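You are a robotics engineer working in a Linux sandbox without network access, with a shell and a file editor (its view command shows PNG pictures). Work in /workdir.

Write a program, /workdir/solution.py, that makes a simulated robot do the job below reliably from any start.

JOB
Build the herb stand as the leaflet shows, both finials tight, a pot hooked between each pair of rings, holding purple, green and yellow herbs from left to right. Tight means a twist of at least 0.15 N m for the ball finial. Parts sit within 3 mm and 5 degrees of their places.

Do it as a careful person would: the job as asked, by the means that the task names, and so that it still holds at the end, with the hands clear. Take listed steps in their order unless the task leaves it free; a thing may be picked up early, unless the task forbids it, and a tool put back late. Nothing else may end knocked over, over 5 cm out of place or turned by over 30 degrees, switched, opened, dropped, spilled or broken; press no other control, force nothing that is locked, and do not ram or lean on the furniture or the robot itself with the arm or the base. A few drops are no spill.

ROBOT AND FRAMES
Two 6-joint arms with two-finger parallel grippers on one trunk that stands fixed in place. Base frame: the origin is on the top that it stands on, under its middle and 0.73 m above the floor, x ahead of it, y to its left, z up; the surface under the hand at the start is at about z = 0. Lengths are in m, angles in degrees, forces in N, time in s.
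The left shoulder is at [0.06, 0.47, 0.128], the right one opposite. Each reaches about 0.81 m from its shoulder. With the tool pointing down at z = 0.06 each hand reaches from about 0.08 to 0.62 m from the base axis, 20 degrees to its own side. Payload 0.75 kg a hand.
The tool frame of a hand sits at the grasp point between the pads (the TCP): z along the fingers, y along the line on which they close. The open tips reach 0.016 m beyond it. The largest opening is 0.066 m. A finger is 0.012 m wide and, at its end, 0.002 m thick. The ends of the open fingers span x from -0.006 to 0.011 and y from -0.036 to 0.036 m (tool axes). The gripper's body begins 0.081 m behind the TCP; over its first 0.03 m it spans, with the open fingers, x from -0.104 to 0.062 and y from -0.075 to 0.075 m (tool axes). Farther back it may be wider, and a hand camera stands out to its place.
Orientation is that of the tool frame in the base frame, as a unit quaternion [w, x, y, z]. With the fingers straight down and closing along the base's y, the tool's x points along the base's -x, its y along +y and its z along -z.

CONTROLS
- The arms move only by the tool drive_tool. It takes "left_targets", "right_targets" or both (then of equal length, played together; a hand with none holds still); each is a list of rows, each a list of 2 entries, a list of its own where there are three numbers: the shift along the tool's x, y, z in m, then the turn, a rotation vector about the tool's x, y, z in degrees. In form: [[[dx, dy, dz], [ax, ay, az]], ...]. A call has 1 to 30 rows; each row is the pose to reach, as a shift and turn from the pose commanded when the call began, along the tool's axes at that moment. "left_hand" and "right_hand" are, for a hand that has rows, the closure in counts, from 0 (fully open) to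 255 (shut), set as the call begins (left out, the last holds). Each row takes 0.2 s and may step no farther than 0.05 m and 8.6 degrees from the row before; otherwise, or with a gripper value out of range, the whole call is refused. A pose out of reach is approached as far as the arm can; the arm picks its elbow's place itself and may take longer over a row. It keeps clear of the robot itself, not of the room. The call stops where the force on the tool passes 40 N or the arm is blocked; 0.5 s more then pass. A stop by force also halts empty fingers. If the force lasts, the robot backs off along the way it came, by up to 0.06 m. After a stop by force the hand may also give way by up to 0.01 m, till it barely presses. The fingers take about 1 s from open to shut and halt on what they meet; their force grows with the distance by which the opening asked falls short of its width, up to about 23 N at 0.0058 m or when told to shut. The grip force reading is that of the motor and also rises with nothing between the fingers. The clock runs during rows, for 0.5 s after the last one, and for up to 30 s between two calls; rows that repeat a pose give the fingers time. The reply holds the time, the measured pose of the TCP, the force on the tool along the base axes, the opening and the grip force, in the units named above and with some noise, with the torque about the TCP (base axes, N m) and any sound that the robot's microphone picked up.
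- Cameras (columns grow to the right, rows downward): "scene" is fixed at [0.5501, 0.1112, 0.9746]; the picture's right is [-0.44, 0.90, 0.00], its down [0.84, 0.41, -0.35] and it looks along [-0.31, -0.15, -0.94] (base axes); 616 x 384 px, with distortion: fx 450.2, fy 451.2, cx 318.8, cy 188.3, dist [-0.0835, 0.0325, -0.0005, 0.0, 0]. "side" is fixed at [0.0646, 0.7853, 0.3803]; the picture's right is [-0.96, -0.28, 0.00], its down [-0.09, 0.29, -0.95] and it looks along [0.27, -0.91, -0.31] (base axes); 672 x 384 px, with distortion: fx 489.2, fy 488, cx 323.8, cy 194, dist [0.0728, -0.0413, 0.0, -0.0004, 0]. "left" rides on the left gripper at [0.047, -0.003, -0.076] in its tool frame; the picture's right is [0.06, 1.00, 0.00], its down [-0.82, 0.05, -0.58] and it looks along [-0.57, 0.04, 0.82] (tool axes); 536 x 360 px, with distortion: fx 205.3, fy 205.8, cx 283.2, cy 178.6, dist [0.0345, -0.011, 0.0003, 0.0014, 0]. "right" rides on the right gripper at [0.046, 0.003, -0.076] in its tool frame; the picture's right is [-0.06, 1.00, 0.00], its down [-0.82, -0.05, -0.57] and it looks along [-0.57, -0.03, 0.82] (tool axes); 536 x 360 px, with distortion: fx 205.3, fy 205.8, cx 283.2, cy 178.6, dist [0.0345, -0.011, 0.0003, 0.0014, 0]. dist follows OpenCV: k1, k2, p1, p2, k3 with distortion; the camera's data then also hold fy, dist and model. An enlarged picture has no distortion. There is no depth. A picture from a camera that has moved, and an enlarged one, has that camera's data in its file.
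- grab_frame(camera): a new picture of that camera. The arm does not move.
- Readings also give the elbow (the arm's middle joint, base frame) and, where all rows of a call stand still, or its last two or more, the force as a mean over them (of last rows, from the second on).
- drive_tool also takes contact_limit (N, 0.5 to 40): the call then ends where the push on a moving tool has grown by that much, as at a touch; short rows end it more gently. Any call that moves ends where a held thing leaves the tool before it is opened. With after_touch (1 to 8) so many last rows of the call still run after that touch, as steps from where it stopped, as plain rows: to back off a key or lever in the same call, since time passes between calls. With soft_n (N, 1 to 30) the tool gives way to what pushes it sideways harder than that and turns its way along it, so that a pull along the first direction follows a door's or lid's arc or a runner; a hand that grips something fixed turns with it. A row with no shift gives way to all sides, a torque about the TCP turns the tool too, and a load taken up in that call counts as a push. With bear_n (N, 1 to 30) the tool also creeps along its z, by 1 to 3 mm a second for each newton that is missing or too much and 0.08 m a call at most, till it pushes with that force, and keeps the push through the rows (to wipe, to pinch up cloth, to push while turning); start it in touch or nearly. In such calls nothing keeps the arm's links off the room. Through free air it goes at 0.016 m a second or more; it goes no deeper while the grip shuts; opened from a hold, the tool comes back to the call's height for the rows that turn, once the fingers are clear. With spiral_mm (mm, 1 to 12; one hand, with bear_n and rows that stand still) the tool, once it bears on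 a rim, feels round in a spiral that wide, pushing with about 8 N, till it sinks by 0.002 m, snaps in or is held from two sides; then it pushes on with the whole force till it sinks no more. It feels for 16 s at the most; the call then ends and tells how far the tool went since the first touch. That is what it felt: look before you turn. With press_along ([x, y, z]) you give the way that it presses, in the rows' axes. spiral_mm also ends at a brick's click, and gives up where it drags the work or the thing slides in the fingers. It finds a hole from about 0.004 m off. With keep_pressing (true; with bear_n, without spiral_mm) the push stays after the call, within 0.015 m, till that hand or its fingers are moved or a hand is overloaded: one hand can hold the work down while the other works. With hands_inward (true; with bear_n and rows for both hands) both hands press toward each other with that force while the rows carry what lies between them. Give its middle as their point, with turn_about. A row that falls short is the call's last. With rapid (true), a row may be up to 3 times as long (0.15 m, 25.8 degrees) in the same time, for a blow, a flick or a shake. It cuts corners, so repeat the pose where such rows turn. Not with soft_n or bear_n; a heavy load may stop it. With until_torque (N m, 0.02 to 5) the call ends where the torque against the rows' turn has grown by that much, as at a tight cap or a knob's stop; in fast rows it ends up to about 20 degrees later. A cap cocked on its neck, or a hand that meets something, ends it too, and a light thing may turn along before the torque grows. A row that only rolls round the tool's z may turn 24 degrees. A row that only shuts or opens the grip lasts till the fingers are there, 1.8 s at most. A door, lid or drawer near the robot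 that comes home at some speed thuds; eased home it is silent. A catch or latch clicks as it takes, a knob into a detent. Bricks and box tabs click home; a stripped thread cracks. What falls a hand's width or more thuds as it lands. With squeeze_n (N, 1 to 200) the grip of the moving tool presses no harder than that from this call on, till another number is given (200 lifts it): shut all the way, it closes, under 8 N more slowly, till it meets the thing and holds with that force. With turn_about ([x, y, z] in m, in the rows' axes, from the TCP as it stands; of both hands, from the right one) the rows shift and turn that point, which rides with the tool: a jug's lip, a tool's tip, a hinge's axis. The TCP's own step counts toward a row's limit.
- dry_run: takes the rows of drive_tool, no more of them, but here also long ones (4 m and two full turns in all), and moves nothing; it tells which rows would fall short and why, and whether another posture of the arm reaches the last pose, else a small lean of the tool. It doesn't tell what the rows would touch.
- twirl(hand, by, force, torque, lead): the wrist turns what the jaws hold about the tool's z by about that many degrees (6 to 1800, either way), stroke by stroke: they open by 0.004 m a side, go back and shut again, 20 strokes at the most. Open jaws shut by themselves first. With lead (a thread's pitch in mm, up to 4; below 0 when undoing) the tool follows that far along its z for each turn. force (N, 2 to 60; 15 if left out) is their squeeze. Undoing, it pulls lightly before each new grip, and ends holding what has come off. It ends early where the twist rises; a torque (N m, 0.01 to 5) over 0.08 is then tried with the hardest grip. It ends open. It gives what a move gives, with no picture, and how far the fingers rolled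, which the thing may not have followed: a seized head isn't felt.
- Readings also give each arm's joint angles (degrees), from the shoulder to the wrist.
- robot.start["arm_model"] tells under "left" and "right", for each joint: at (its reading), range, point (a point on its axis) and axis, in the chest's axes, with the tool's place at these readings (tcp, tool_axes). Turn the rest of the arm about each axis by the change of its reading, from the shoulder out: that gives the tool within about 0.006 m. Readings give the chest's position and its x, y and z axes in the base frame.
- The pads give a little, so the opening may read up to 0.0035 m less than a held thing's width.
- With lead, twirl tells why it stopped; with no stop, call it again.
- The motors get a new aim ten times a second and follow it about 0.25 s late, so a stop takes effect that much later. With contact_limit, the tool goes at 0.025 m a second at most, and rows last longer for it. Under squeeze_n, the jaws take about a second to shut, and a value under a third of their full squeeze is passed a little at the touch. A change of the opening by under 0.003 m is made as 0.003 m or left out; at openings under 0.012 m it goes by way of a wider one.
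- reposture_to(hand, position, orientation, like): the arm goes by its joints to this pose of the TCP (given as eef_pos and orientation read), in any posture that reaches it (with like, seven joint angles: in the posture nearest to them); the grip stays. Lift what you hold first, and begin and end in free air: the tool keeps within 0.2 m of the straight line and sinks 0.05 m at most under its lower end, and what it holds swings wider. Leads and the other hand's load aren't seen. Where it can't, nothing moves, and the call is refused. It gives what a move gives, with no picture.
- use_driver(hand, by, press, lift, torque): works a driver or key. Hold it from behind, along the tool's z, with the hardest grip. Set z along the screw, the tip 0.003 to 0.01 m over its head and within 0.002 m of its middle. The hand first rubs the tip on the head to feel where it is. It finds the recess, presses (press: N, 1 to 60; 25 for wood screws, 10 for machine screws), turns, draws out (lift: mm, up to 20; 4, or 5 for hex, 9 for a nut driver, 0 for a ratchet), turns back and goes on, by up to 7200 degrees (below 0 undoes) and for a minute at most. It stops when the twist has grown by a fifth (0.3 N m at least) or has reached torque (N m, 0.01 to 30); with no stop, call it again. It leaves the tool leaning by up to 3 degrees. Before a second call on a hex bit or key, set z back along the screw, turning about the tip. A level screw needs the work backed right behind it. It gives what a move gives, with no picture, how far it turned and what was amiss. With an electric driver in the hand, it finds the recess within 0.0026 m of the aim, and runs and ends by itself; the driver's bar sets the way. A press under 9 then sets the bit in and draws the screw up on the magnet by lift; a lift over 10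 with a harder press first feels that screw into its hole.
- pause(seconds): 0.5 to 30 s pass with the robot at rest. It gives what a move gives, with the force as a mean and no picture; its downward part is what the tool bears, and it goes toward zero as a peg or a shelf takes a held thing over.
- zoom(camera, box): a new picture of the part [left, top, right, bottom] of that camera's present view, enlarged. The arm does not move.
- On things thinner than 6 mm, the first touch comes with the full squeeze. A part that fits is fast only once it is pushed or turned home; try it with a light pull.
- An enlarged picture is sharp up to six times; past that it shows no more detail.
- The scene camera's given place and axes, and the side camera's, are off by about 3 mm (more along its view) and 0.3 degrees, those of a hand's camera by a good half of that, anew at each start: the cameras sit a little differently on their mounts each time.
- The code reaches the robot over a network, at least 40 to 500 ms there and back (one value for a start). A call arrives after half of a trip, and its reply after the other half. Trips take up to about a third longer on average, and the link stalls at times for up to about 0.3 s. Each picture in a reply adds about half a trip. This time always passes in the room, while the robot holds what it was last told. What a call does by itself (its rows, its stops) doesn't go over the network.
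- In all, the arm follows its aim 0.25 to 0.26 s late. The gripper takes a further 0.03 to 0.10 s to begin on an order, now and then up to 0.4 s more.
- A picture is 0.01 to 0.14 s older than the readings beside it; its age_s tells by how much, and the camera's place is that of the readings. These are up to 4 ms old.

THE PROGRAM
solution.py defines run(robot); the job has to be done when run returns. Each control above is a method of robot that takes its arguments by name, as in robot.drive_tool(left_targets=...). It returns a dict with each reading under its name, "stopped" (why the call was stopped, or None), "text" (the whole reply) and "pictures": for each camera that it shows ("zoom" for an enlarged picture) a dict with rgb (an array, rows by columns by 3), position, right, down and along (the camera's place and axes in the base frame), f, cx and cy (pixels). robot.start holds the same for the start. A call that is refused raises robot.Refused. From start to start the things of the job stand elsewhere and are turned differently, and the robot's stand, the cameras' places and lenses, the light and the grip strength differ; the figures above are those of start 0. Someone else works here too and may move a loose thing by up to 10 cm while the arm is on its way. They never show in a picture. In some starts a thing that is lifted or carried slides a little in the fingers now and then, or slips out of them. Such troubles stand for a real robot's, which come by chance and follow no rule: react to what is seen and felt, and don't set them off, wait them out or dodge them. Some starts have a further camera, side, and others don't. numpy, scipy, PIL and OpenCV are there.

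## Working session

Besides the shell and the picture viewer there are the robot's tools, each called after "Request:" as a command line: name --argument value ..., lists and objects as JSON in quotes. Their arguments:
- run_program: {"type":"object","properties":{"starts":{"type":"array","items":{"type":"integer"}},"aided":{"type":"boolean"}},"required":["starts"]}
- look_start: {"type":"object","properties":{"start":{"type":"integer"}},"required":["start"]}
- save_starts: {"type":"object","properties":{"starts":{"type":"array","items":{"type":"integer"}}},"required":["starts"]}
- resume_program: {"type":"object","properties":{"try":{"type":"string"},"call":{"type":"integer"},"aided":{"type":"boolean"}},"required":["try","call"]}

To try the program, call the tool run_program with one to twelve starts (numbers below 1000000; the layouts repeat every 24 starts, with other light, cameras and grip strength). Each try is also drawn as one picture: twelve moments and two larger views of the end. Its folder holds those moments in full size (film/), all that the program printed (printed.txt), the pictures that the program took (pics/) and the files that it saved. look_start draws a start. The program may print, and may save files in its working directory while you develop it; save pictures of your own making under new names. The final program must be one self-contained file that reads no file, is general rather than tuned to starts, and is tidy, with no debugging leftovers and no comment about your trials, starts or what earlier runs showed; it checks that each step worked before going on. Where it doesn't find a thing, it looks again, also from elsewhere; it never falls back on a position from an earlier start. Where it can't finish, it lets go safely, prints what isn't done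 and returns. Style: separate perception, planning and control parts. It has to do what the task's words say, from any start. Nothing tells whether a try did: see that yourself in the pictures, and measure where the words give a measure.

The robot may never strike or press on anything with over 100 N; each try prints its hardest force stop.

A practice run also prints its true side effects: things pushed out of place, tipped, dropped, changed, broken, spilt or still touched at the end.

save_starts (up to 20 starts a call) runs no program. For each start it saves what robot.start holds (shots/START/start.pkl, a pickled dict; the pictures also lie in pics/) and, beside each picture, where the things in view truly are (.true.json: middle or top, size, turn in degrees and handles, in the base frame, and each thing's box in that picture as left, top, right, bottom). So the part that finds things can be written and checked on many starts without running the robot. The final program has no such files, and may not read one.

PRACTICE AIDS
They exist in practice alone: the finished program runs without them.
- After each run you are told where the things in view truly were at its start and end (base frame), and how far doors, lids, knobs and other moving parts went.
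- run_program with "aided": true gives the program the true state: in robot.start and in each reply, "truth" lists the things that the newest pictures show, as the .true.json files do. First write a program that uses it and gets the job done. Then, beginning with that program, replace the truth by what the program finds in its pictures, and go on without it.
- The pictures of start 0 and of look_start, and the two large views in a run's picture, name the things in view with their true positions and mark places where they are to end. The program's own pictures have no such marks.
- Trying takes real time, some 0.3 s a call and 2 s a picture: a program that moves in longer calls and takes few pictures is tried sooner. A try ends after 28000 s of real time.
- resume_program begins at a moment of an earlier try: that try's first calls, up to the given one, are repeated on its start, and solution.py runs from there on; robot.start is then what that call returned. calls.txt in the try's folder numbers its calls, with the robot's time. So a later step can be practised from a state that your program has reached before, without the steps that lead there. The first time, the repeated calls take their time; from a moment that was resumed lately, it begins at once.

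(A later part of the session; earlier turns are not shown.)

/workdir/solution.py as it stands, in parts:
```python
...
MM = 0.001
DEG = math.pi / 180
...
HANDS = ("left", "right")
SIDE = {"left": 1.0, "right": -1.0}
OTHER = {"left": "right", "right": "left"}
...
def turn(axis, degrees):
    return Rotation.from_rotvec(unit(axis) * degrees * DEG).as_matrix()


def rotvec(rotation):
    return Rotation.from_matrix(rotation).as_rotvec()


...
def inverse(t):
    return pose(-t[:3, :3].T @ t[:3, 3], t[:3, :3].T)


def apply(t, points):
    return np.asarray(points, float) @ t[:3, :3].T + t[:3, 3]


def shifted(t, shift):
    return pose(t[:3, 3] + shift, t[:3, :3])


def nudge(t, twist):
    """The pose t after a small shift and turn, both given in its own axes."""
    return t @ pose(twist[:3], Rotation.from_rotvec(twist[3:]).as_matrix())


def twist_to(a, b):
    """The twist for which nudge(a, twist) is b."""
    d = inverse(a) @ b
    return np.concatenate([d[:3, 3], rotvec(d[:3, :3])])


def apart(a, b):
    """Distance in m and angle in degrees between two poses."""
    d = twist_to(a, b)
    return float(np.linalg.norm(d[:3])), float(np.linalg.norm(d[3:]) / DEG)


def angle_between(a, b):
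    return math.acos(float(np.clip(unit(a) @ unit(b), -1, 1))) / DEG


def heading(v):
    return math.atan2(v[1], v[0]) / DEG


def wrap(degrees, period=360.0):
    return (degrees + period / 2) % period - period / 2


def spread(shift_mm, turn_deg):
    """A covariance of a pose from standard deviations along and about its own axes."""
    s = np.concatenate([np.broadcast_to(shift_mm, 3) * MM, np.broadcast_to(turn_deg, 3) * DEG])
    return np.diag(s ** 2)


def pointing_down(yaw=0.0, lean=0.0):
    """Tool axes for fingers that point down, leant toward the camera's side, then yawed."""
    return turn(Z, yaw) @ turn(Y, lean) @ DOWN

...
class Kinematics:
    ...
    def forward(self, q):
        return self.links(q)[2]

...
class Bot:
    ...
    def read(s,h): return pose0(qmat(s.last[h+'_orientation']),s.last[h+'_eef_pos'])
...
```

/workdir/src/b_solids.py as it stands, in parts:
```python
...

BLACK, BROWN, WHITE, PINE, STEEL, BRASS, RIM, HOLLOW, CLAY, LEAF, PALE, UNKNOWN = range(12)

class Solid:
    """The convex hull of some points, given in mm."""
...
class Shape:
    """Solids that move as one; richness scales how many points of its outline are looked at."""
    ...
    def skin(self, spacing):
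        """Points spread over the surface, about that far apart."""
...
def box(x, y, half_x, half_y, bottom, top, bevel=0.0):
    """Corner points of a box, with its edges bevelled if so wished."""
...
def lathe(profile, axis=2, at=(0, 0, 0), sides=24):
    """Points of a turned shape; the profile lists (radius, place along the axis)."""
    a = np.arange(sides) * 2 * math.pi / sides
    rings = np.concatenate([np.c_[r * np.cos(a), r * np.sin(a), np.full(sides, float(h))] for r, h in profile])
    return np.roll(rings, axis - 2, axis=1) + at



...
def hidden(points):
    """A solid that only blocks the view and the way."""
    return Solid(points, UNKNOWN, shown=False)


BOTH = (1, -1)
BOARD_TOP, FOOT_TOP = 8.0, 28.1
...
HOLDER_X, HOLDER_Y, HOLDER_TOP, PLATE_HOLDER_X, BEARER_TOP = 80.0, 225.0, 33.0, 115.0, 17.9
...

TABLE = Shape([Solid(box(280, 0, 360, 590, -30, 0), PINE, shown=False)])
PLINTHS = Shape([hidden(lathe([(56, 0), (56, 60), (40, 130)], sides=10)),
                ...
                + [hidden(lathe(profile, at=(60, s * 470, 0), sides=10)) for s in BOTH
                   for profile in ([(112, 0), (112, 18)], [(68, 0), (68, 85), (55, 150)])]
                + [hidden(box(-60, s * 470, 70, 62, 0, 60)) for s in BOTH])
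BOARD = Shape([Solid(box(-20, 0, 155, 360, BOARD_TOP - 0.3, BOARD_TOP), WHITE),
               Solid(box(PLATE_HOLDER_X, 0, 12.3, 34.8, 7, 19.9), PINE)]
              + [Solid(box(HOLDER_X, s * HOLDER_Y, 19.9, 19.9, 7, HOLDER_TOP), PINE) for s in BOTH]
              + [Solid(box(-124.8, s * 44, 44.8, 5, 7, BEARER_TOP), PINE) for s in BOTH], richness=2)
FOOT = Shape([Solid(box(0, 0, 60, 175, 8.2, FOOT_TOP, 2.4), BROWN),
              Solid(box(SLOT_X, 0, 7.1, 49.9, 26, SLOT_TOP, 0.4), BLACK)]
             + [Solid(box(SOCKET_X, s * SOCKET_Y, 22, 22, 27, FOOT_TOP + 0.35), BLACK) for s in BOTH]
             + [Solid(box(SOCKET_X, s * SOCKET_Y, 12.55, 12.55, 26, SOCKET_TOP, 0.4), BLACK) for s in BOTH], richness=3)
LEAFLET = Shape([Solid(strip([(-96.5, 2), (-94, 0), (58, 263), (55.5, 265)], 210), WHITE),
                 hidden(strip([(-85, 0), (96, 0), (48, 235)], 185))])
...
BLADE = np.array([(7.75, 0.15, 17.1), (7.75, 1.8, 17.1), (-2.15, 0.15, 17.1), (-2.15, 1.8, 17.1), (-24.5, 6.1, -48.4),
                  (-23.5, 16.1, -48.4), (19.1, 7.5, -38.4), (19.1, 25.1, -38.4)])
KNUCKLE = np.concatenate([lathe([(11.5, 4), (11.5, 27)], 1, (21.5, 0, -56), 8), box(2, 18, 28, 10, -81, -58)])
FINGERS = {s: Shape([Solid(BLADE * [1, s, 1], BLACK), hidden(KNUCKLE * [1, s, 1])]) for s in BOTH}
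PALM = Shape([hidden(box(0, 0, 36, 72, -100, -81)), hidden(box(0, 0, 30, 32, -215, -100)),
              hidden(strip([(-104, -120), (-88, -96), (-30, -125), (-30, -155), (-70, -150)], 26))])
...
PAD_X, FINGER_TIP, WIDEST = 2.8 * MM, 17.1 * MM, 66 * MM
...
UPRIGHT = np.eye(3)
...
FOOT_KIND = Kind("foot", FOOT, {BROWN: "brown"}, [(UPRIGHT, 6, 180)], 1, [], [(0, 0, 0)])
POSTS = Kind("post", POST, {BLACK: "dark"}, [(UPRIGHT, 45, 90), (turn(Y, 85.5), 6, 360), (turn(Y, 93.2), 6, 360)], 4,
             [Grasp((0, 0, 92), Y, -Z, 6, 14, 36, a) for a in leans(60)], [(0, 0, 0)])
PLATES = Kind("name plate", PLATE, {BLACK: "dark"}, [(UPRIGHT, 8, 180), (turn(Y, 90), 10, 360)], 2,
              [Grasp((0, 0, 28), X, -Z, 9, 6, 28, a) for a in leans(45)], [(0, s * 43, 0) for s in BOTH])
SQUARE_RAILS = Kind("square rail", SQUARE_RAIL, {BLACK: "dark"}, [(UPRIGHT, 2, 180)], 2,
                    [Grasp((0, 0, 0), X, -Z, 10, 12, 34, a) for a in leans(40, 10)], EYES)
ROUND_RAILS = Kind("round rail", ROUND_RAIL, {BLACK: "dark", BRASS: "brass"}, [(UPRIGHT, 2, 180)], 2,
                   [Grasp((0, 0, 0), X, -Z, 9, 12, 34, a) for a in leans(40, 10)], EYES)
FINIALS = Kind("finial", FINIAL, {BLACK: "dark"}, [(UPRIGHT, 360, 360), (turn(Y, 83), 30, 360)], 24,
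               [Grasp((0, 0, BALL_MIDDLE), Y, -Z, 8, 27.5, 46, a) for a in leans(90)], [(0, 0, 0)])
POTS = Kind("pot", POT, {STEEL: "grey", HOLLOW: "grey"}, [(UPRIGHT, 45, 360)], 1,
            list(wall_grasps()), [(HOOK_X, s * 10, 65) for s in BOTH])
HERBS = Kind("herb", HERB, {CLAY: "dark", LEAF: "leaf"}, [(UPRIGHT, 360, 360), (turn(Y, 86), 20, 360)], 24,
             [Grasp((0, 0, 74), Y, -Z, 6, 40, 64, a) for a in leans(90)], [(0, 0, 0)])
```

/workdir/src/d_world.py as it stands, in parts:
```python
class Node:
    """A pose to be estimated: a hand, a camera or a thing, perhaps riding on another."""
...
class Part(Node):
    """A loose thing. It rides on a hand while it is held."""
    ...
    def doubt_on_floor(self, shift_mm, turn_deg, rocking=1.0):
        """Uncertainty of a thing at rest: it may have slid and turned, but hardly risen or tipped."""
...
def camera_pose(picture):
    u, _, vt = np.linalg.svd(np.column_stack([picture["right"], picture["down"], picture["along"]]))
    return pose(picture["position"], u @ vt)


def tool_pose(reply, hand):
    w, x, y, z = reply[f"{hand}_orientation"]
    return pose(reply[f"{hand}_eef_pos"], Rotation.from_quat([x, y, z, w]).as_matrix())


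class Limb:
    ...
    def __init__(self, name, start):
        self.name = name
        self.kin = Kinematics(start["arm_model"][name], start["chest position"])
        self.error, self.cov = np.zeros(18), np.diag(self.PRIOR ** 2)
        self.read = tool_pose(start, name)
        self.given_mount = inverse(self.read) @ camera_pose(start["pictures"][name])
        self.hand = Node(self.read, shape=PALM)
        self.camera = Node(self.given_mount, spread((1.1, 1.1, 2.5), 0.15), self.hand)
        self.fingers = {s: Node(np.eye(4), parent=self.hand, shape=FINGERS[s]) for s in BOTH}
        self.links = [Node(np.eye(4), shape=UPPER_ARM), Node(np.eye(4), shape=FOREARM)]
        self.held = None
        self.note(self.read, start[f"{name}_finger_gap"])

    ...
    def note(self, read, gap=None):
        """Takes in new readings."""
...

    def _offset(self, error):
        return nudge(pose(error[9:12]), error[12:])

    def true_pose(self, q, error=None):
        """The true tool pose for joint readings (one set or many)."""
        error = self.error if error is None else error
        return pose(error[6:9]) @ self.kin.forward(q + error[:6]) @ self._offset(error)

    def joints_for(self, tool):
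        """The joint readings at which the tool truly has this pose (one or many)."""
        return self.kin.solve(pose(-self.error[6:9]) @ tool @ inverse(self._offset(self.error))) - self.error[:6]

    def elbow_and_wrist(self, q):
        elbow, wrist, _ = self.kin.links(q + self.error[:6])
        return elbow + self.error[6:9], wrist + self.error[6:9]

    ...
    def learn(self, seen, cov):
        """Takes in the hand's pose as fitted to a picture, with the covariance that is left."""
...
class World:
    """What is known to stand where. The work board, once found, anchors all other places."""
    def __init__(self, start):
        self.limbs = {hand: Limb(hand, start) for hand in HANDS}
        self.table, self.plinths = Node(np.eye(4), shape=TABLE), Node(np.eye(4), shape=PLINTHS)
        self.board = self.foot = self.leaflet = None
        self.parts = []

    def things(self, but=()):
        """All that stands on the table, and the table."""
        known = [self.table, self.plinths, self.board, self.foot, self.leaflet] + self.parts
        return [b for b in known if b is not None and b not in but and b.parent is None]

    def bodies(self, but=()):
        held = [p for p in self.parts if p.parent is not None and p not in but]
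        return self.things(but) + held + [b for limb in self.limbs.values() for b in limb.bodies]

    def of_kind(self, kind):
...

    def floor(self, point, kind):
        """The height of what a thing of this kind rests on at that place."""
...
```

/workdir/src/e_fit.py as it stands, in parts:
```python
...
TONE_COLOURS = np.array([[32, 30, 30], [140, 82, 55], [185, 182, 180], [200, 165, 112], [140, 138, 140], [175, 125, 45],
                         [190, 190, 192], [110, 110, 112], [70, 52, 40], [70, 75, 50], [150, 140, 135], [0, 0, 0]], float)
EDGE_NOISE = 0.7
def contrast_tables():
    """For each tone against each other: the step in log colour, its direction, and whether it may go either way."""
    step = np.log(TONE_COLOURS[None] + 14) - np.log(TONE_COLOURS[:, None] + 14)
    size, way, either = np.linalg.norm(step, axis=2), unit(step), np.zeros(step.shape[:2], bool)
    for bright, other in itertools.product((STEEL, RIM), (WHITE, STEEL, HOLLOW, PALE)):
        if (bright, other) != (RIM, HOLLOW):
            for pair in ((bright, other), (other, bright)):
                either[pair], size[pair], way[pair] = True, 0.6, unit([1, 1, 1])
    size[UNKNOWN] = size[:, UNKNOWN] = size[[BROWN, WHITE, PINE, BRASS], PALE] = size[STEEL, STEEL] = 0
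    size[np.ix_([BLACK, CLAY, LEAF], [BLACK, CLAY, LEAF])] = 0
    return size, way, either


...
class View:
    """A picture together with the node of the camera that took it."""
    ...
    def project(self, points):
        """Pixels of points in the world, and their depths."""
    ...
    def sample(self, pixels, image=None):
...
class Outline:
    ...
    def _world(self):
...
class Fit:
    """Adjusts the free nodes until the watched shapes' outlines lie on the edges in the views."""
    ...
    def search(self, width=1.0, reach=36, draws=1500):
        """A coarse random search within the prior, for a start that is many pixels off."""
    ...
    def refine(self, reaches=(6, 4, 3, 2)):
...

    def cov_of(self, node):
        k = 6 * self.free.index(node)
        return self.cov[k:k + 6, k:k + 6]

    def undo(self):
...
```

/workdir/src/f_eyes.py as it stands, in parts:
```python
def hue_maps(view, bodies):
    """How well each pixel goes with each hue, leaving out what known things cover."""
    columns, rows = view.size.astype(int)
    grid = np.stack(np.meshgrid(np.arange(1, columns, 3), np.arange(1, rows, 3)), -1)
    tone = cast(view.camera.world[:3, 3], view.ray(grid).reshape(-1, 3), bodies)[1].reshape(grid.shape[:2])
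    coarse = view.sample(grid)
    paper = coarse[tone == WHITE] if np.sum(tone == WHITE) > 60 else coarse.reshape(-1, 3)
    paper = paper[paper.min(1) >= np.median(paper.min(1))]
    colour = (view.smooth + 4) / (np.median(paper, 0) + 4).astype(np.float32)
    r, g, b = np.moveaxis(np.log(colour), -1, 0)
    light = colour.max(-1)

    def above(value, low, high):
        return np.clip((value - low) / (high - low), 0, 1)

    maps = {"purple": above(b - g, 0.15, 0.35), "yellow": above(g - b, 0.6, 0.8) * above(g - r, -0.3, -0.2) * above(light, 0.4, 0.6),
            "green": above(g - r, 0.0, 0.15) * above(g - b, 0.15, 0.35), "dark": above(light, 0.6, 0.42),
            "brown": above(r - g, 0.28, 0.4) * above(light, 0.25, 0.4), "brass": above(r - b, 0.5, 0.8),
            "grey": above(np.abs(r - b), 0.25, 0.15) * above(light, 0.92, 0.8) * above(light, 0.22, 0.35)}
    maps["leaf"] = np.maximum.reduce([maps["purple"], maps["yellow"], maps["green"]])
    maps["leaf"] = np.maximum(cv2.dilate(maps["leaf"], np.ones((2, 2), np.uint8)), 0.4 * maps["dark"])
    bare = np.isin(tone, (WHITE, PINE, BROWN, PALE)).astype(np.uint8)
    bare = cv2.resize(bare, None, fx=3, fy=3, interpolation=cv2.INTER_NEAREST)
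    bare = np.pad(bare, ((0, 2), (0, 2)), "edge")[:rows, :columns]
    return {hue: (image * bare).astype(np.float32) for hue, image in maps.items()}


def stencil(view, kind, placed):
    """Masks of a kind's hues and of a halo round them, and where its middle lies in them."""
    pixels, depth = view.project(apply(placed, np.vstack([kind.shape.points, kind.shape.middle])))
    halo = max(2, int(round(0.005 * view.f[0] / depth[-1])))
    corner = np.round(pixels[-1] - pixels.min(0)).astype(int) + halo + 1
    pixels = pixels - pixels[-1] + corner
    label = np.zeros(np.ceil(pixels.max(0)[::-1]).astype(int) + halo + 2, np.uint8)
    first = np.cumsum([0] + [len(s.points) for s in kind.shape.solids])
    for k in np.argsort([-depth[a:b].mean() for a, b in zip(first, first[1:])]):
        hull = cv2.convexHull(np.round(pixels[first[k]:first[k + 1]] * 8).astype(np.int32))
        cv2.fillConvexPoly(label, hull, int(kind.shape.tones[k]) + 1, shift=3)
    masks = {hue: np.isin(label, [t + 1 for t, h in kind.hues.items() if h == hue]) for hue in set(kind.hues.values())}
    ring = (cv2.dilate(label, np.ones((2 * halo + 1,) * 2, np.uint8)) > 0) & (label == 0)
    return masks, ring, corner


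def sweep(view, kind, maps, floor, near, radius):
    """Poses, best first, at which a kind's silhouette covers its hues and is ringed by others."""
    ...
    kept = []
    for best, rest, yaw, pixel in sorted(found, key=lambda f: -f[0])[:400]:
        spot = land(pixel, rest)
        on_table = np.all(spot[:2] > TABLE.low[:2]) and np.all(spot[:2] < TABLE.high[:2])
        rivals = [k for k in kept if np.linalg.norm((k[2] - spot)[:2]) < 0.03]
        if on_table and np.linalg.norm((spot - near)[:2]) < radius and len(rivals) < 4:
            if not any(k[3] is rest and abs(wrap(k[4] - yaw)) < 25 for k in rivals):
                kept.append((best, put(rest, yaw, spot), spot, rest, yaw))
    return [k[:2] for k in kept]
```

View /workdir/v/m2.png

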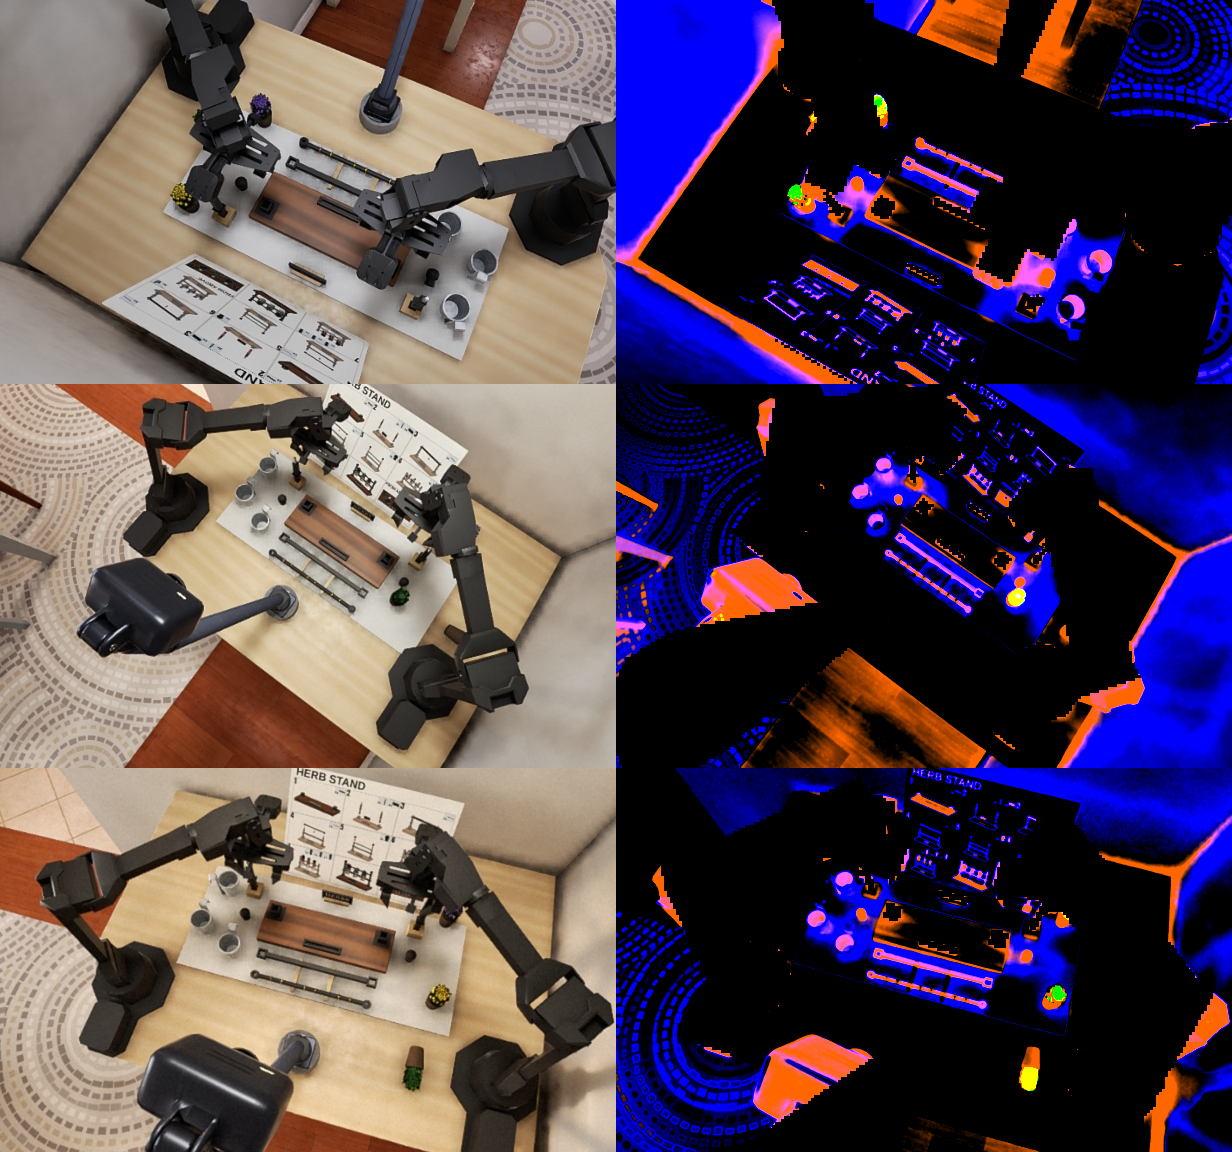

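```bash
cd /workdir; python3 - <<'E'
s=open('src/b_solids.py').read()
s=s.replace("CLAY, LEAF, PALE, UNKNOWN = range(12)","CLAY, LEAF, PAPER, PALE, UNKNOWN = range(13)")
s=s.replace("(55.5, 265)], 210), WHITE)","(55.5, 265)], 210), PAPER)")
s=s.replace("TABLE = Shape([Solid(box(280, 0, 360, 590, -30, 0), PINE, shown=False)])",
"""TABLE = Shape([Solid(box(300, 0, 330, 545, -30, 0), PINE, shown=False)])
WALLS = Shape([hidden(box(300, s * 640, 600, 52, -30, 900)) for s in BOTH])""")
s=s.replace("(55, 150)])]","(58, 220)])]")
s=s.replace('{STEEL: "grey", HOLLOW: "grey"}, [(UPRIGHT, 45, 360)]','{HOLLOW: "grey"}, [(UPRIGHT, 360, 360)]')
open('src/b_solids.py','w').write(s)
s=open('src/e_fit.py').read()
s=s.replace("[70, 75, 50], [150, 140, 135], [0, 0, 0]]","[70, 75, 50], [190, 187, 185],\n                         [150, 140, 135], [0, 0, 0]]")
s=s.replace("    size[np.ix_([BLACK, CLAY, LEAF]","    size[PAPER, [PALE, WHITE]] = 0\n    size[np.ix_([BLACK, CLAY, LEAF]")
s=s.replace("(WHITE, STEEL, HOLLOW, PALE)):","(WHITE, STEEL, HOLLOW, PAPER, PALE)):")
s=s.replace('''    def cov_of(self, node):''','''    def merit(self, body):
        """Outline points found, less a part of those that were missed."""
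        return 1.7 * self.matched.get(body, 0) - 0.7 * self.expected.get(body, 0)

    def cov_of(self, node):''')
open('src/e_fit.py','w').write(s)
s=open('src/d_world.py').read()
s=s.replace('''        return [b for b in known if b is not None and b not in but and b.parent is None]

    def bodies(self, but=()):
        held = [p for p in self.parts if p.parent is not None and p not in but]
        return self.things(but) + held + [b for limb in self.limbs.values() for b in limb.bodies]
''','''        return [b for b in known if b is not None and b not in but]

    def bodies(self, but=()):
        return self.things(but) + [b for limb in self.limbs.values() for b in limb.bodies]
''').replace('"""All that stands on the table, and the table."""','"""The table and all that is on it, or in a hand."""')
s=s.replace('''        self.board = self.foot = self.leaflet = None''','''        self.walls = Node(np.eye(4), shape=WALLS)
        self.board = self.foot = self.leaflet = None''')
s=s.replace('''        self.hand = Node(self.read, shape=PALM)''','''        self.mount_count = 1
        self.hand = Node(self.read, shape=PALM)''')
s=s.replace('''    def _offset(self, error):''','''    def note_camera(self, given):
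        """Takes in the place that a picture gives for the camera, which is finer and newer than the readings."""
        if self.mount_count < 25:
            self.mount_count += 1
            self.given_mount = nudge(self.given_mount, twist_to(self.given_mount, inverse(self.read) @ given) / self.mount_count)
        self.note(given @ inverse(self.given_mount))

    def _offset(self, error):''')
open('src/d_world.py','w').write(s)
s=open('src/f_eyes.py').read()
s=s.replace('''    paper = coarse[tone == WHITE] if np.sum(tone == WHITE) > 60 else coarse.reshape(-1, 3)
    paper = paper[paper.min(1) >= np.median(paper.min(1))]
''','''    paper = coarse[tone == WHITE] if np.sum(tone == WHITE) > 60 else coarse.reshape(-1, 3)
    paper = paper[paper.min(1) >= np.percentile(paper.min(1), 50 if np.sum(tone == WHITE) > 60 else 90)]
''')
s=s.replace('"brown": above(r - g, 0.28, 0.4) * above(light, 0.25, 0.4)','"brown": above(r - g, 0.15, 0.25) * above(light, 0.25, 0.35) * above(light, 1.0, 0.85)')
s=s.replace('"grey": above(np.abs(r - b), 0.25, 0.15) * above(light, 0.92, 0.8) * above(light, 0.22, 0.35)','"grey": above(np.abs(r - b), 0.3, 0.2) * above(light, 0.85, 0.55) * above(light, 0.1, 0.2)')
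s=s.replace("bare = np.isin(tone, (WHITE, PINE, BROWN, PALE))","bare = np.isin(tone, (WHITE, PINE, BROWN))")
s=s.replace("    ring = (cv2.dilate(label, np.ones((2 * halo + 1,) * 2, np.uint8)) > 0) & (label == 0)\n","    inner = np.logical_or.reduce(list(masks.values()))\n    ring = (cv2.dilate(inner.astype(np.uint8), np.ones((2 * halo + 1,) * 2, np.uint8)) > 0) & ~inner\n")
s=s.replace("    return [k[:2] for k in kept]\n","    return [k[:2] for k in kept]\n")
s+='''

def recognise(views, kind, guesses, bodies):
    """Fits a kind from each guessed pose; gives the best part and how well it fits, from 0 to 1."""
    best, best_merit, best_share = None, -np.inf, 0.0
    for guess in guesses:
        part = Part(kind, guess)
        part.doubt_on_floor(4, 3 if kind in (SQUARE_RAILS, ROUND_RAILS) else 12, rocking=3)
        fit = Fit(views, bodies + [part], [part], [part]).search(draws=600).refine((5, 3, 2))
        if fit.expected.get(part, 0) >= 15 and fit.merit(part) > best_merit:
            best, best_merit, best_share = part, fit.merit(part), fit.share()
    if kind is POTS and best is not None and len(guesses) < 6:
        return recognise(views, kind, [best.local @ pose(rotation=turn(Z, a)) for a in range(0, 360, 20)], bodies)
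    return best, best_share


def bloom(view, part, bodies):
    """The shares of purple and of yellow in a herb's foliage."""
    maps = hue_maps(view, bodies)
    pixels = view.project(apply(part.world, lathe([(8, 90), (14, 80), (14, 70), (4, 96)]) * MM))[0]
    return {hue: float(view.sample(pixels, maps[hue]).mean()) for hue in ("purple", "yellow")}


class Eyes:
    """Takes pictures and keeps the world's model in step with them."""

    SURE = 0.6

    def __init__(self, robot, world):
        self.robot, self.world, self.whole = robot, world, {}
        for name, picture in robot.start["pictures"].items():
            camera = world.limbs[name].camera if name in HANDS else Node(camera_pose(picture), spread(3.5, 0.35))
            self.whole[name] = View(picture, camera)

    def shoot(self, camera, around=None):
        """A new view from a camera, enlarged round some points if they are given."""
        whole = self.whole[camera]
        if around is None:
            picture = self.robot.grab_frame(camera=camera)["pictures"][camera]
        else:
            pixels = np.clip(whole.project(around)[0], 0, whole.size)
            size = whole.size * np.clip(np.max((np.ptp(pixels, axis=0) + 14) / whole.size), 1 / 6, 0.9)
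            corner = np.clip((pixels.min(0) + pixels.max(0) - size) / 2, 0, whole.size - size)
            picture = self.robot.zoom(camera=camera, box=np.round(np.r_[corner, corner + size]).astype(int).tolist())["pictures"]["zoom"]
        if camera in HANDS:
            self.world.limbs[camera].note_camera(camera_pose(picture))
        return View(picture, whole.camera)

    def find_mounts(self):
        """Finds where each hand's camera really sits, from the fingers in its first picture."""
        for hand, limb in self.world.limbs.items():
            fit = Fit([self.whole[hand]], list(limb.fingers.values()), [limb.camera]).search().refine()
            if fit.share() < 0.5:
                fit.undo()

    def find_board(self, camera):
        """Looks for the foot on its board, and makes the board the anchor."""
        world, view = self.world, self.shoot(camera)
        bodies = world.bodies()
        mover = world.limbs[camera].hand if camera in HANDS else view.camera
        best, best_share = None, self.SURE
        for _, guess in sweep(view, FOOT_KIND, hue_maps(view, bodies), world.floor, X * 0.3, 0.3)[:4]:
            board = Node(pose(guess[:3, 3] * [1, 1, 0], turn(Z, wrap(heading(guess[:3, 0]), 180))), spread((9, 9, 0), (0, 0, 3)), shape=BOARD)
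            foot = Node(np.eye(4), spread((2, 2, 0), (0, 0, 0.5)), board, FOOT)
            fit = Fit([view], bodies + [board, foot], [board, mover], [board, foot]).search().search(0.3).refine()
            if fit.share() > best_share:
                best, best_share = (board, foot, mover.local), fit.share()
            mover.local = fit.start[1]
        if best:
            world.board, world.foot = best[:2]
            if camera not in HANDS:
                mover.local, mover.cov = best[2], spread(1.0, 0.08)
        return best is not None

    def find_leaflet(self, views):
        world, best, best_merit = self.world, None, 20
        for x, y in itertools.product((0.24, 0.28), np.arange(-0.15, 0.16, 0.05)):
            leaflet = Node(world.board.world @ pose((x, y, 0)), spread((15, 25, 0), (0, 0.5, 3)), shape=LEAFLET)
            fit = Fit(views, world.bodies() + [leaflet], [leaflet], [leaflet]).search(draws=600).refine((5, 3, 2))
            if fit.merit(leaflet) > best_merit:
                best, best_merit = leaflet, fit.merit(leaflet)
        world.leaflet = best
        return best is not None

    def orient(self, views, mover):
        """Moves a hand or a fixed camera till the board and the foot lie right in its views."""
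        world = self.world
        marks, start, rng = [world.board, world.foot], mover.local, np.random.default_rng(0)
        best, best_matched, best_share = start, 0, 0.0
        for attempt in range(10):
            mover.local = start
            fit = Fit(views, world.bodies(), [mover], marks)
            mover.local = nudge(start, rng.multivariate_normal(np.zeros(6), mover.cov) * min(attempt, 1.5))
            fit.search(1.0 if attempt < 3 else 2.0).refine((6, 4, 3))
            if sum(fit.matched.values()) > best_matched:
                best, best_matched, best_share = mover.local, sum(fit.matched.values()), fit.share()
            if best_share > 0.72 or sum(fit.expected.values()) < 30:
                break
        found = best_share > 0.45 and best_matched >= 25
        mover.local = best if found else start
        return found

    def look(self, hands, focus=(), close_up=None):
        """Looks with the hands' cameras; corrects the hands and the parts in focus. Gives those that were seen."""
        world = self.world
        views = {hand: [self.shoot(hand)] for hand in hands}
        if close_up is not None:
            for hand in hands:
                views[hand].append(self.shoot(hand, close_up))
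        every = [view for pair in views.values() for view in pair]
        before = {node: node.local for node in [world.limbs[hand].hand for hand in hands] + list(focus)}
        limbs = [world.limbs[hand] for hand in hands if self.orient(views[hand][:1], world.limbs[hand].hand)]
        seen = [part for part in focus if self.follow(every, part)]
        free = [limb.hand for limb in limbs] + seen
        if free:
            world.foot.cov = spread((0.2, 0.2, 0), (0, 0, 0.03))
            fit = Fit(every, world.bodies(), free + [world.foot], [world.board, world.foot] + seen)
            fit.start[:len(free)] = [before[node] for node in free]
            fit.refine((4, 3, 2))
            for limb in limbs:
                limb.learn(limb.hand.local, fit.cov_of(limb.hand))
            for part in seen:
                part.cov = fit.cov_of(part)
        self.latest = every
        return seen

    def follow(self, views, part):
        """Fits a part near where it is thought to be; leaves it as it was if it isn't there."""
        start = part.local
        for width in (1.0, 2.5):
            fit = Fit(views, self.world.bodies(), [part], [part]).search(width).refine((6, 4, 3))
            if fit.share() > self.SURE and fit.matched[part] >= 12:
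                return True
            part.local = start
        return False

    def spot(self, camera, view, kind, count, near, radius):
        """Finds up to so many more parts of a kind in a view, each checked in an enlarged picture."""
        world, found, tried = self.world, [], []
        for score, guess in sweep(view, kind, hue_maps(view, world.bodies()), world.floor, near, radius):
            middle = apply(guess, kind.shape.middle)
            if len(found) == count or len(tried) == count + 4:
                break
            if any(np.linalg.norm((middle - place)[:2]) < 0.025 for place in tried + [p.middle for p in found]):
                continue
            tried.append(middle)
            points = apply(guess, kind.shape.points)
            close = self.shoot(camera, np.concatenate([points, middle + np.kron([[1], [-1]], np.eye(3)) * 0.045]))
            guesses = sweep(close, kind, hue_maps(close, world.bodies()), world.floor, middle, 0.035)[:4]
            part, share = recognise([close], kind, [g for _, g in guesses], world.bodies())
            if share > self.SURE:
                part.bloom = bloom(close, part, world.bodies()) if kind is HERBS else None
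                world.parts.append(part)
                found.append(part)
        return found
'''
open('src/f_eyes.py','w').write(s)
E
cat > src/g_plan.py <<'E'

# ======================================================================================
# Planning: room to move, grasps, and ways
# ======================================================================================

BLADE_SKIN = Shape([Solid(BLADE, BLACK)]).skin(7 * MM)
FINGER_SKIN = np.concatenate([BLADE_SKIN, Shape([hidden(KNUCKLE)]).skin(16 * MM)])
PALM_SKIN = PALM.skin(28 * MM)
ROOMY = 0.03


def box_distance(points, low, high):
    return np.linalg.norm(np.maximum(np.maximum(low - points, points - high), 0), axis=-1)


def clearance(points, radii, bodies, most=ROOMY):
    """For each set of balls, the least distance to any of the bodies, up to a limit."""
    flat, radius = points.reshape(-1, 3), np.broadcast_to(radii, points.shape[:-1]).ravel()
    gap = np.full(len(flat), most)
    for body in bodies:
        world, reach = body.world, most + radius.max()
        corners = apply(world, body.shape.points)
        low, high = corners.min(0) - reach, corners.max(0) + reach
        near = np.flatnonzero(flat[:, 2] < high[2])
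        near = near[np.all((flat[near] > low) & (flat[near] < high), 1)]
        local = apply(inverse(world), flat[near])
        for solid in body.shape.solids if len(near) else ():
            rough = box_distance(local, solid.low, solid.high)
            close = rough - radius[near] < gap[near]
            depth = (local[close] @ solid.planes[:, :3].T + solid.planes[:, 3]).max(1)
            which = near[close]
            gap[which] = np.minimum(gap[which], np.where(depth > 0, np.maximum(depth, rough[close]), depth) - radius[which])
    return gap.reshape(points.shape[:-1]).min(-1)


def arm_balls(limb, q, gap, load=None):
    """Balls that cover the arm for each set of joint readings; their radii hold the safety margins."""
    finger = FINGER_SKIN + Y * gap / 2
    points = np.concatenate([finger, finger * [1, -1, 1], PALM_SKIN] + ([] if load is None else [load]))
    radii = np.interp(points[:, 2], [-0.09, -0.04, 0.01], [0.012, 0.005, 0.001])
    radii[len(points) - (0 if load is None else len(load)):] = 0
    tool = limb.true_pose(q)
    points = points @ np.swapaxes(tool[:, :3, :3], 1, 2) + tool[:, None, :3, 3]
    elbow, wrist = limb.elbow_and_wrist(q)
    forearm = elbow[:, None] + np.linspace(0, 1, 6)[:, None] * (wrist - elbow)[:, None]
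    return np.concatenate([points, forearm], 1), np.concatenate([radii, [0.078, 0.06, 0.055, 0.055, 0.055, 0.055]])


def line(a, b, step=0.01):
    """Poses on the straight way from one pose to another, the first left out."""
    distance, angle = apart(a, b)
    count, twist = max(1, math.ceil(distance / step), math.ceil(angle / 4)), twist_to(a, b)
    return np.array([nudge(a, twist * (k + 1) / count) for k in range(count)])


def standoff(kind, grasp):
    """How far the tool has to draw back from a grasp for its fingers to be well clear of the thing."""
    points = apply(inverse(grasp.tool), kind.skin)
    return FINGER_TIP + 0.02 - points[np.abs(points[:, 0]) < 0.035, 2].min()


class Place:
    """A pose for a part, with the shifts from it by which the part comes in or goes out."""

    def __init__(self, at, way=(Z * 0.03,), upright_tool=False):
        self.at, self.way, self.upright_tool = at, list(way), upright_tool


class Planner:
    def __init__(self, world):
        self.world = world

    def obstacles(self, hand, but=(), other_arm=True):
        world = self.world
        others = world.limbs[OTHER[hand]].bodies if other_arm else []
        return world.things(list(but) + [world.limbs[hand].held]) + [world.walls] + others

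    def room(self, hand, tools, gap, obstacles):
        """For each tool pose, the joints' slack in degrees and the clearance, which is below zero if out of reach."""
        limb = self.world.limbs[hand]
        q = limb.joints_for(tools)
        slack, clear = limb.kin.slack(q), np.full(len(q), -1.0)
        if np.any(slack > 0):
            clear[slack > 0] = clearance(*arm_balls(limb, q[slack > 0], gap), obstacles, 0.012)
        return slack, clear

    def rate(self, part, place, hands=HANDS, grasps=None):
        """The merit of holding a part at a place, for each hand and grasp, with the best of its symmetric turns."""
        kind, rated = part.kind, {}
        for hand in hands:
            obstacles = self.obstacles(hand, [part], other_arm=False)
            for grasp in grasps or kind.grasps:
                tools = place.at @ kind.spins @ grasp.tool
                tilt = np.arccos(np.clip(-tools[:, 2, 2], -1, 1)) / DEG
                left = np.flatnonzero((tilt < (8 if place.upright_tool else 68)) & (np.abs(tools[:, 2, 1]) < 0.3))
                merit = -(tilt / 45) ** 2 - grasp.cost - (self.world.limbs[hand].joints_for(tools)[:, 5] / 240) ** 2
                slack, clear = np.full(len(tools), 15.0), np.full(len(tools), 0.012)
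                back = standoff(kind, grasp)
                stations = [tools] + [tools @ pose(-Z * d) for d in (back, back / 2)] + [pose(shift) @ tools for shift in place.way]
                for station in stations:
                    if len(left):
                        s, c = self.room(hand, station[left], grasp.opening, obstacles)
                        slack[left], clear[left] = np.minimum(slack[left], s), np.minimum(clear[left], c)
                        left = left[(s > 2.5) & (c > 0)]
                if len(left):
                    merit = merit + slack / 15 + clear / 0.012
                    best = left[np.argmax(merit[left])]
                    rated[hand, grasp] = (merit[best], kind.spins[best])
        return rated

    def free_spots(self, part):
        """Places where a part can be put down for a new grasp, those with the most room first."""
        world, kind, spots = self.world, part.kind, []
        others = [b for b in world.things([part]) if b is not world.table]
        for x, y in itertools.product((-0.145, -0.12, -0.1, -0.22, 0.11), np.arange(-0.3, 0.31, 0.05)):
            at = apply(world.board.world, (x, y, 0))
            floors = {world.floor(at + 0.04 * d, kind) for d in (X, -X, Y, -Y)}
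            if len(floors) == 1:
                at[2] = floors.pop()
                low = clearance((at + Z * 0.012 + lathe([(24, 0)], sides=10) * MM)[None], 0.0, others, 0.004)[0]
                around = clearance((at + Z * 0.15)[None, None], 0.0, [b for b in others if b is not world.board], 0.3)[0]
                wide = clearance((at + Z * 0.04)[None, None], 0.0, [b for b in others if b is not world.board], 0.15)[0]
                if low > 0.0035 and wide > 0.055:
                    spots.append((wide + 0.5 * around - 0.15 * abs(y), at))
        kept = []
        for _, at in sorted(spots, key=lambda s: -s[0]):
            if all(np.linalg.norm(at - other) > 0.06 for other in kept):
                kept.append(at)
        return kept[:4]

    def relays(self, part, rest):
        kind = part.kind
        yaws = [0] if kind.round and rest[2, 2] > 0.9 else range(0, 360, 45)
        for at, yaw in itertools.product(self.free_spots(part), yaws):
            turned = pose(rotation=turn(Z, yaw)) @ rest
            yield Place(shifted(turned, at - apply(turned, kind.shape.middle) * [1, 1, 0]))

    def route(self, part, start, goal):
        """The first leg of the best way for a part: hand, grasp, and the place to bring it to.

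        Where no one grasp serves at both ends, the part is put down on the way, twice at the most.
        """
        def link(a, b):
            return max(((a[key][0] + b[key][0], key) for key in a if key in b), key=lambda m: m[0], default=None)

        here, there = self.rate(part, start), self.rate(part, goal)
        direct = link(here, there)
        if direct or not here or not there:
            return (*direct[1], goal) if direct else None
        upright = [(place, self.rate(part, place)) for place in self.relays(part, part.kind.rests[0])]
        upright = [(place, rated, link(rated, there)[0]) for place, rated in upright if link(rated, there)]
        legs = [(link(here, rated), rest, place) for place, rated, rest in upright if link(here, rated)]
        if not legs and start.at[2, 2] < 0.5:
            for place in self.relays(part, min(part.kind.rests, key=lambda r: abs(r[2, 2] - start.at[2, 2]))):
                rated = self.rate(part, place)
                onward = [link(rated, second)[0] for _, second, _ in upright if link(rated, second)]
                if onward and link(here, rated):
                    legs.append((link(here, rated), max(onward), place))
        if not legs:
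            return None
        first, _, place = max(legs, key=lambda leg: leg[0][0] + leg[1])
        return (*first[1], place)

    def way_to(self, hand, goal, gap, but=()):
        """Joint readings that lead to a tool pose: up, across and down, as low as leaves room. None if there is no way."""
        limb = self.world.limbs[hand]
        obstacles, start = self.obstacles(hand, but), limb.hand.world
        load = None if limb.held is None else apply(limb.held.local, limb.held.kind.skin)
        ends = []
        for end in (start, goal):
            rungs = limb.joints_for(np.array([shifted(end, Z * h) for h in np.arange(0, 0.3, 0.015)]))
            clear = clearance(*arm_balls(limb, rungs, gap, load), obstacles)
            good = (limb.kin.slack(rungs) > 0) & (clear > min(clear[0] - 0.002, 0.002))
            good[0] = True
            ends.append(rungs[:int(np.cumprod(good).sum())])
        if limb.kin.slack(ends[1][0]) < 0:
            return None
        best, best_clear = None, 0.002
        for height in np.arange(min(start[2, 3], goal[2, 3]), max(start[2, 3], goal[2, 3]) + 0.25, 0.03):
            up, down = (rungs[:max(1, round((height - end[2, 3]) / 0.015) + 1)] for rungs, end in zip(ends, (start, goal)))
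            for via in ([], [np.r_[up[-1][0], -8, 75, 0, 100, up[-1][5]], np.r_[down[-1][0], -8, 75, 0, 100, down[-1][5]]]):
                corners = [up[-1], *via, down[-1]]
                across = np.concatenate([np.linspace(a, b, 2 + int(np.max(np.abs(b - a) / [1.5, 1.5, 1.5, 4, 4, 6])))
                                         for a, b in zip(corners, corners[1:])])
                clear = clearance(*arm_balls(limb, across, gap, load), obstacles).min() - 0.01 * len(via)
                if clear > best_clear:
                    best, best_clear = [up, across, down[::-1]], clear
                if clear >= 0.02:
                    return best
        return best
E
cat > src/h_ctrl.py <<'E'

# ======================================================================================
# Control: driving an arm
# ======================================================================================

class Trouble(Exception):
    """A step did not go as planned; it may be tried anew."""


class Slipped(Trouble):
    """The part has left the hand."""


class Arm:
    """Drives one arm to true poses, making up for the sag and the friction of its joints."""

    FRICTION = np.array([0.16, 0.55, 0.32, 0.2, 0.22, 0.2])

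    def __init__(self, robot, world, planner, name):
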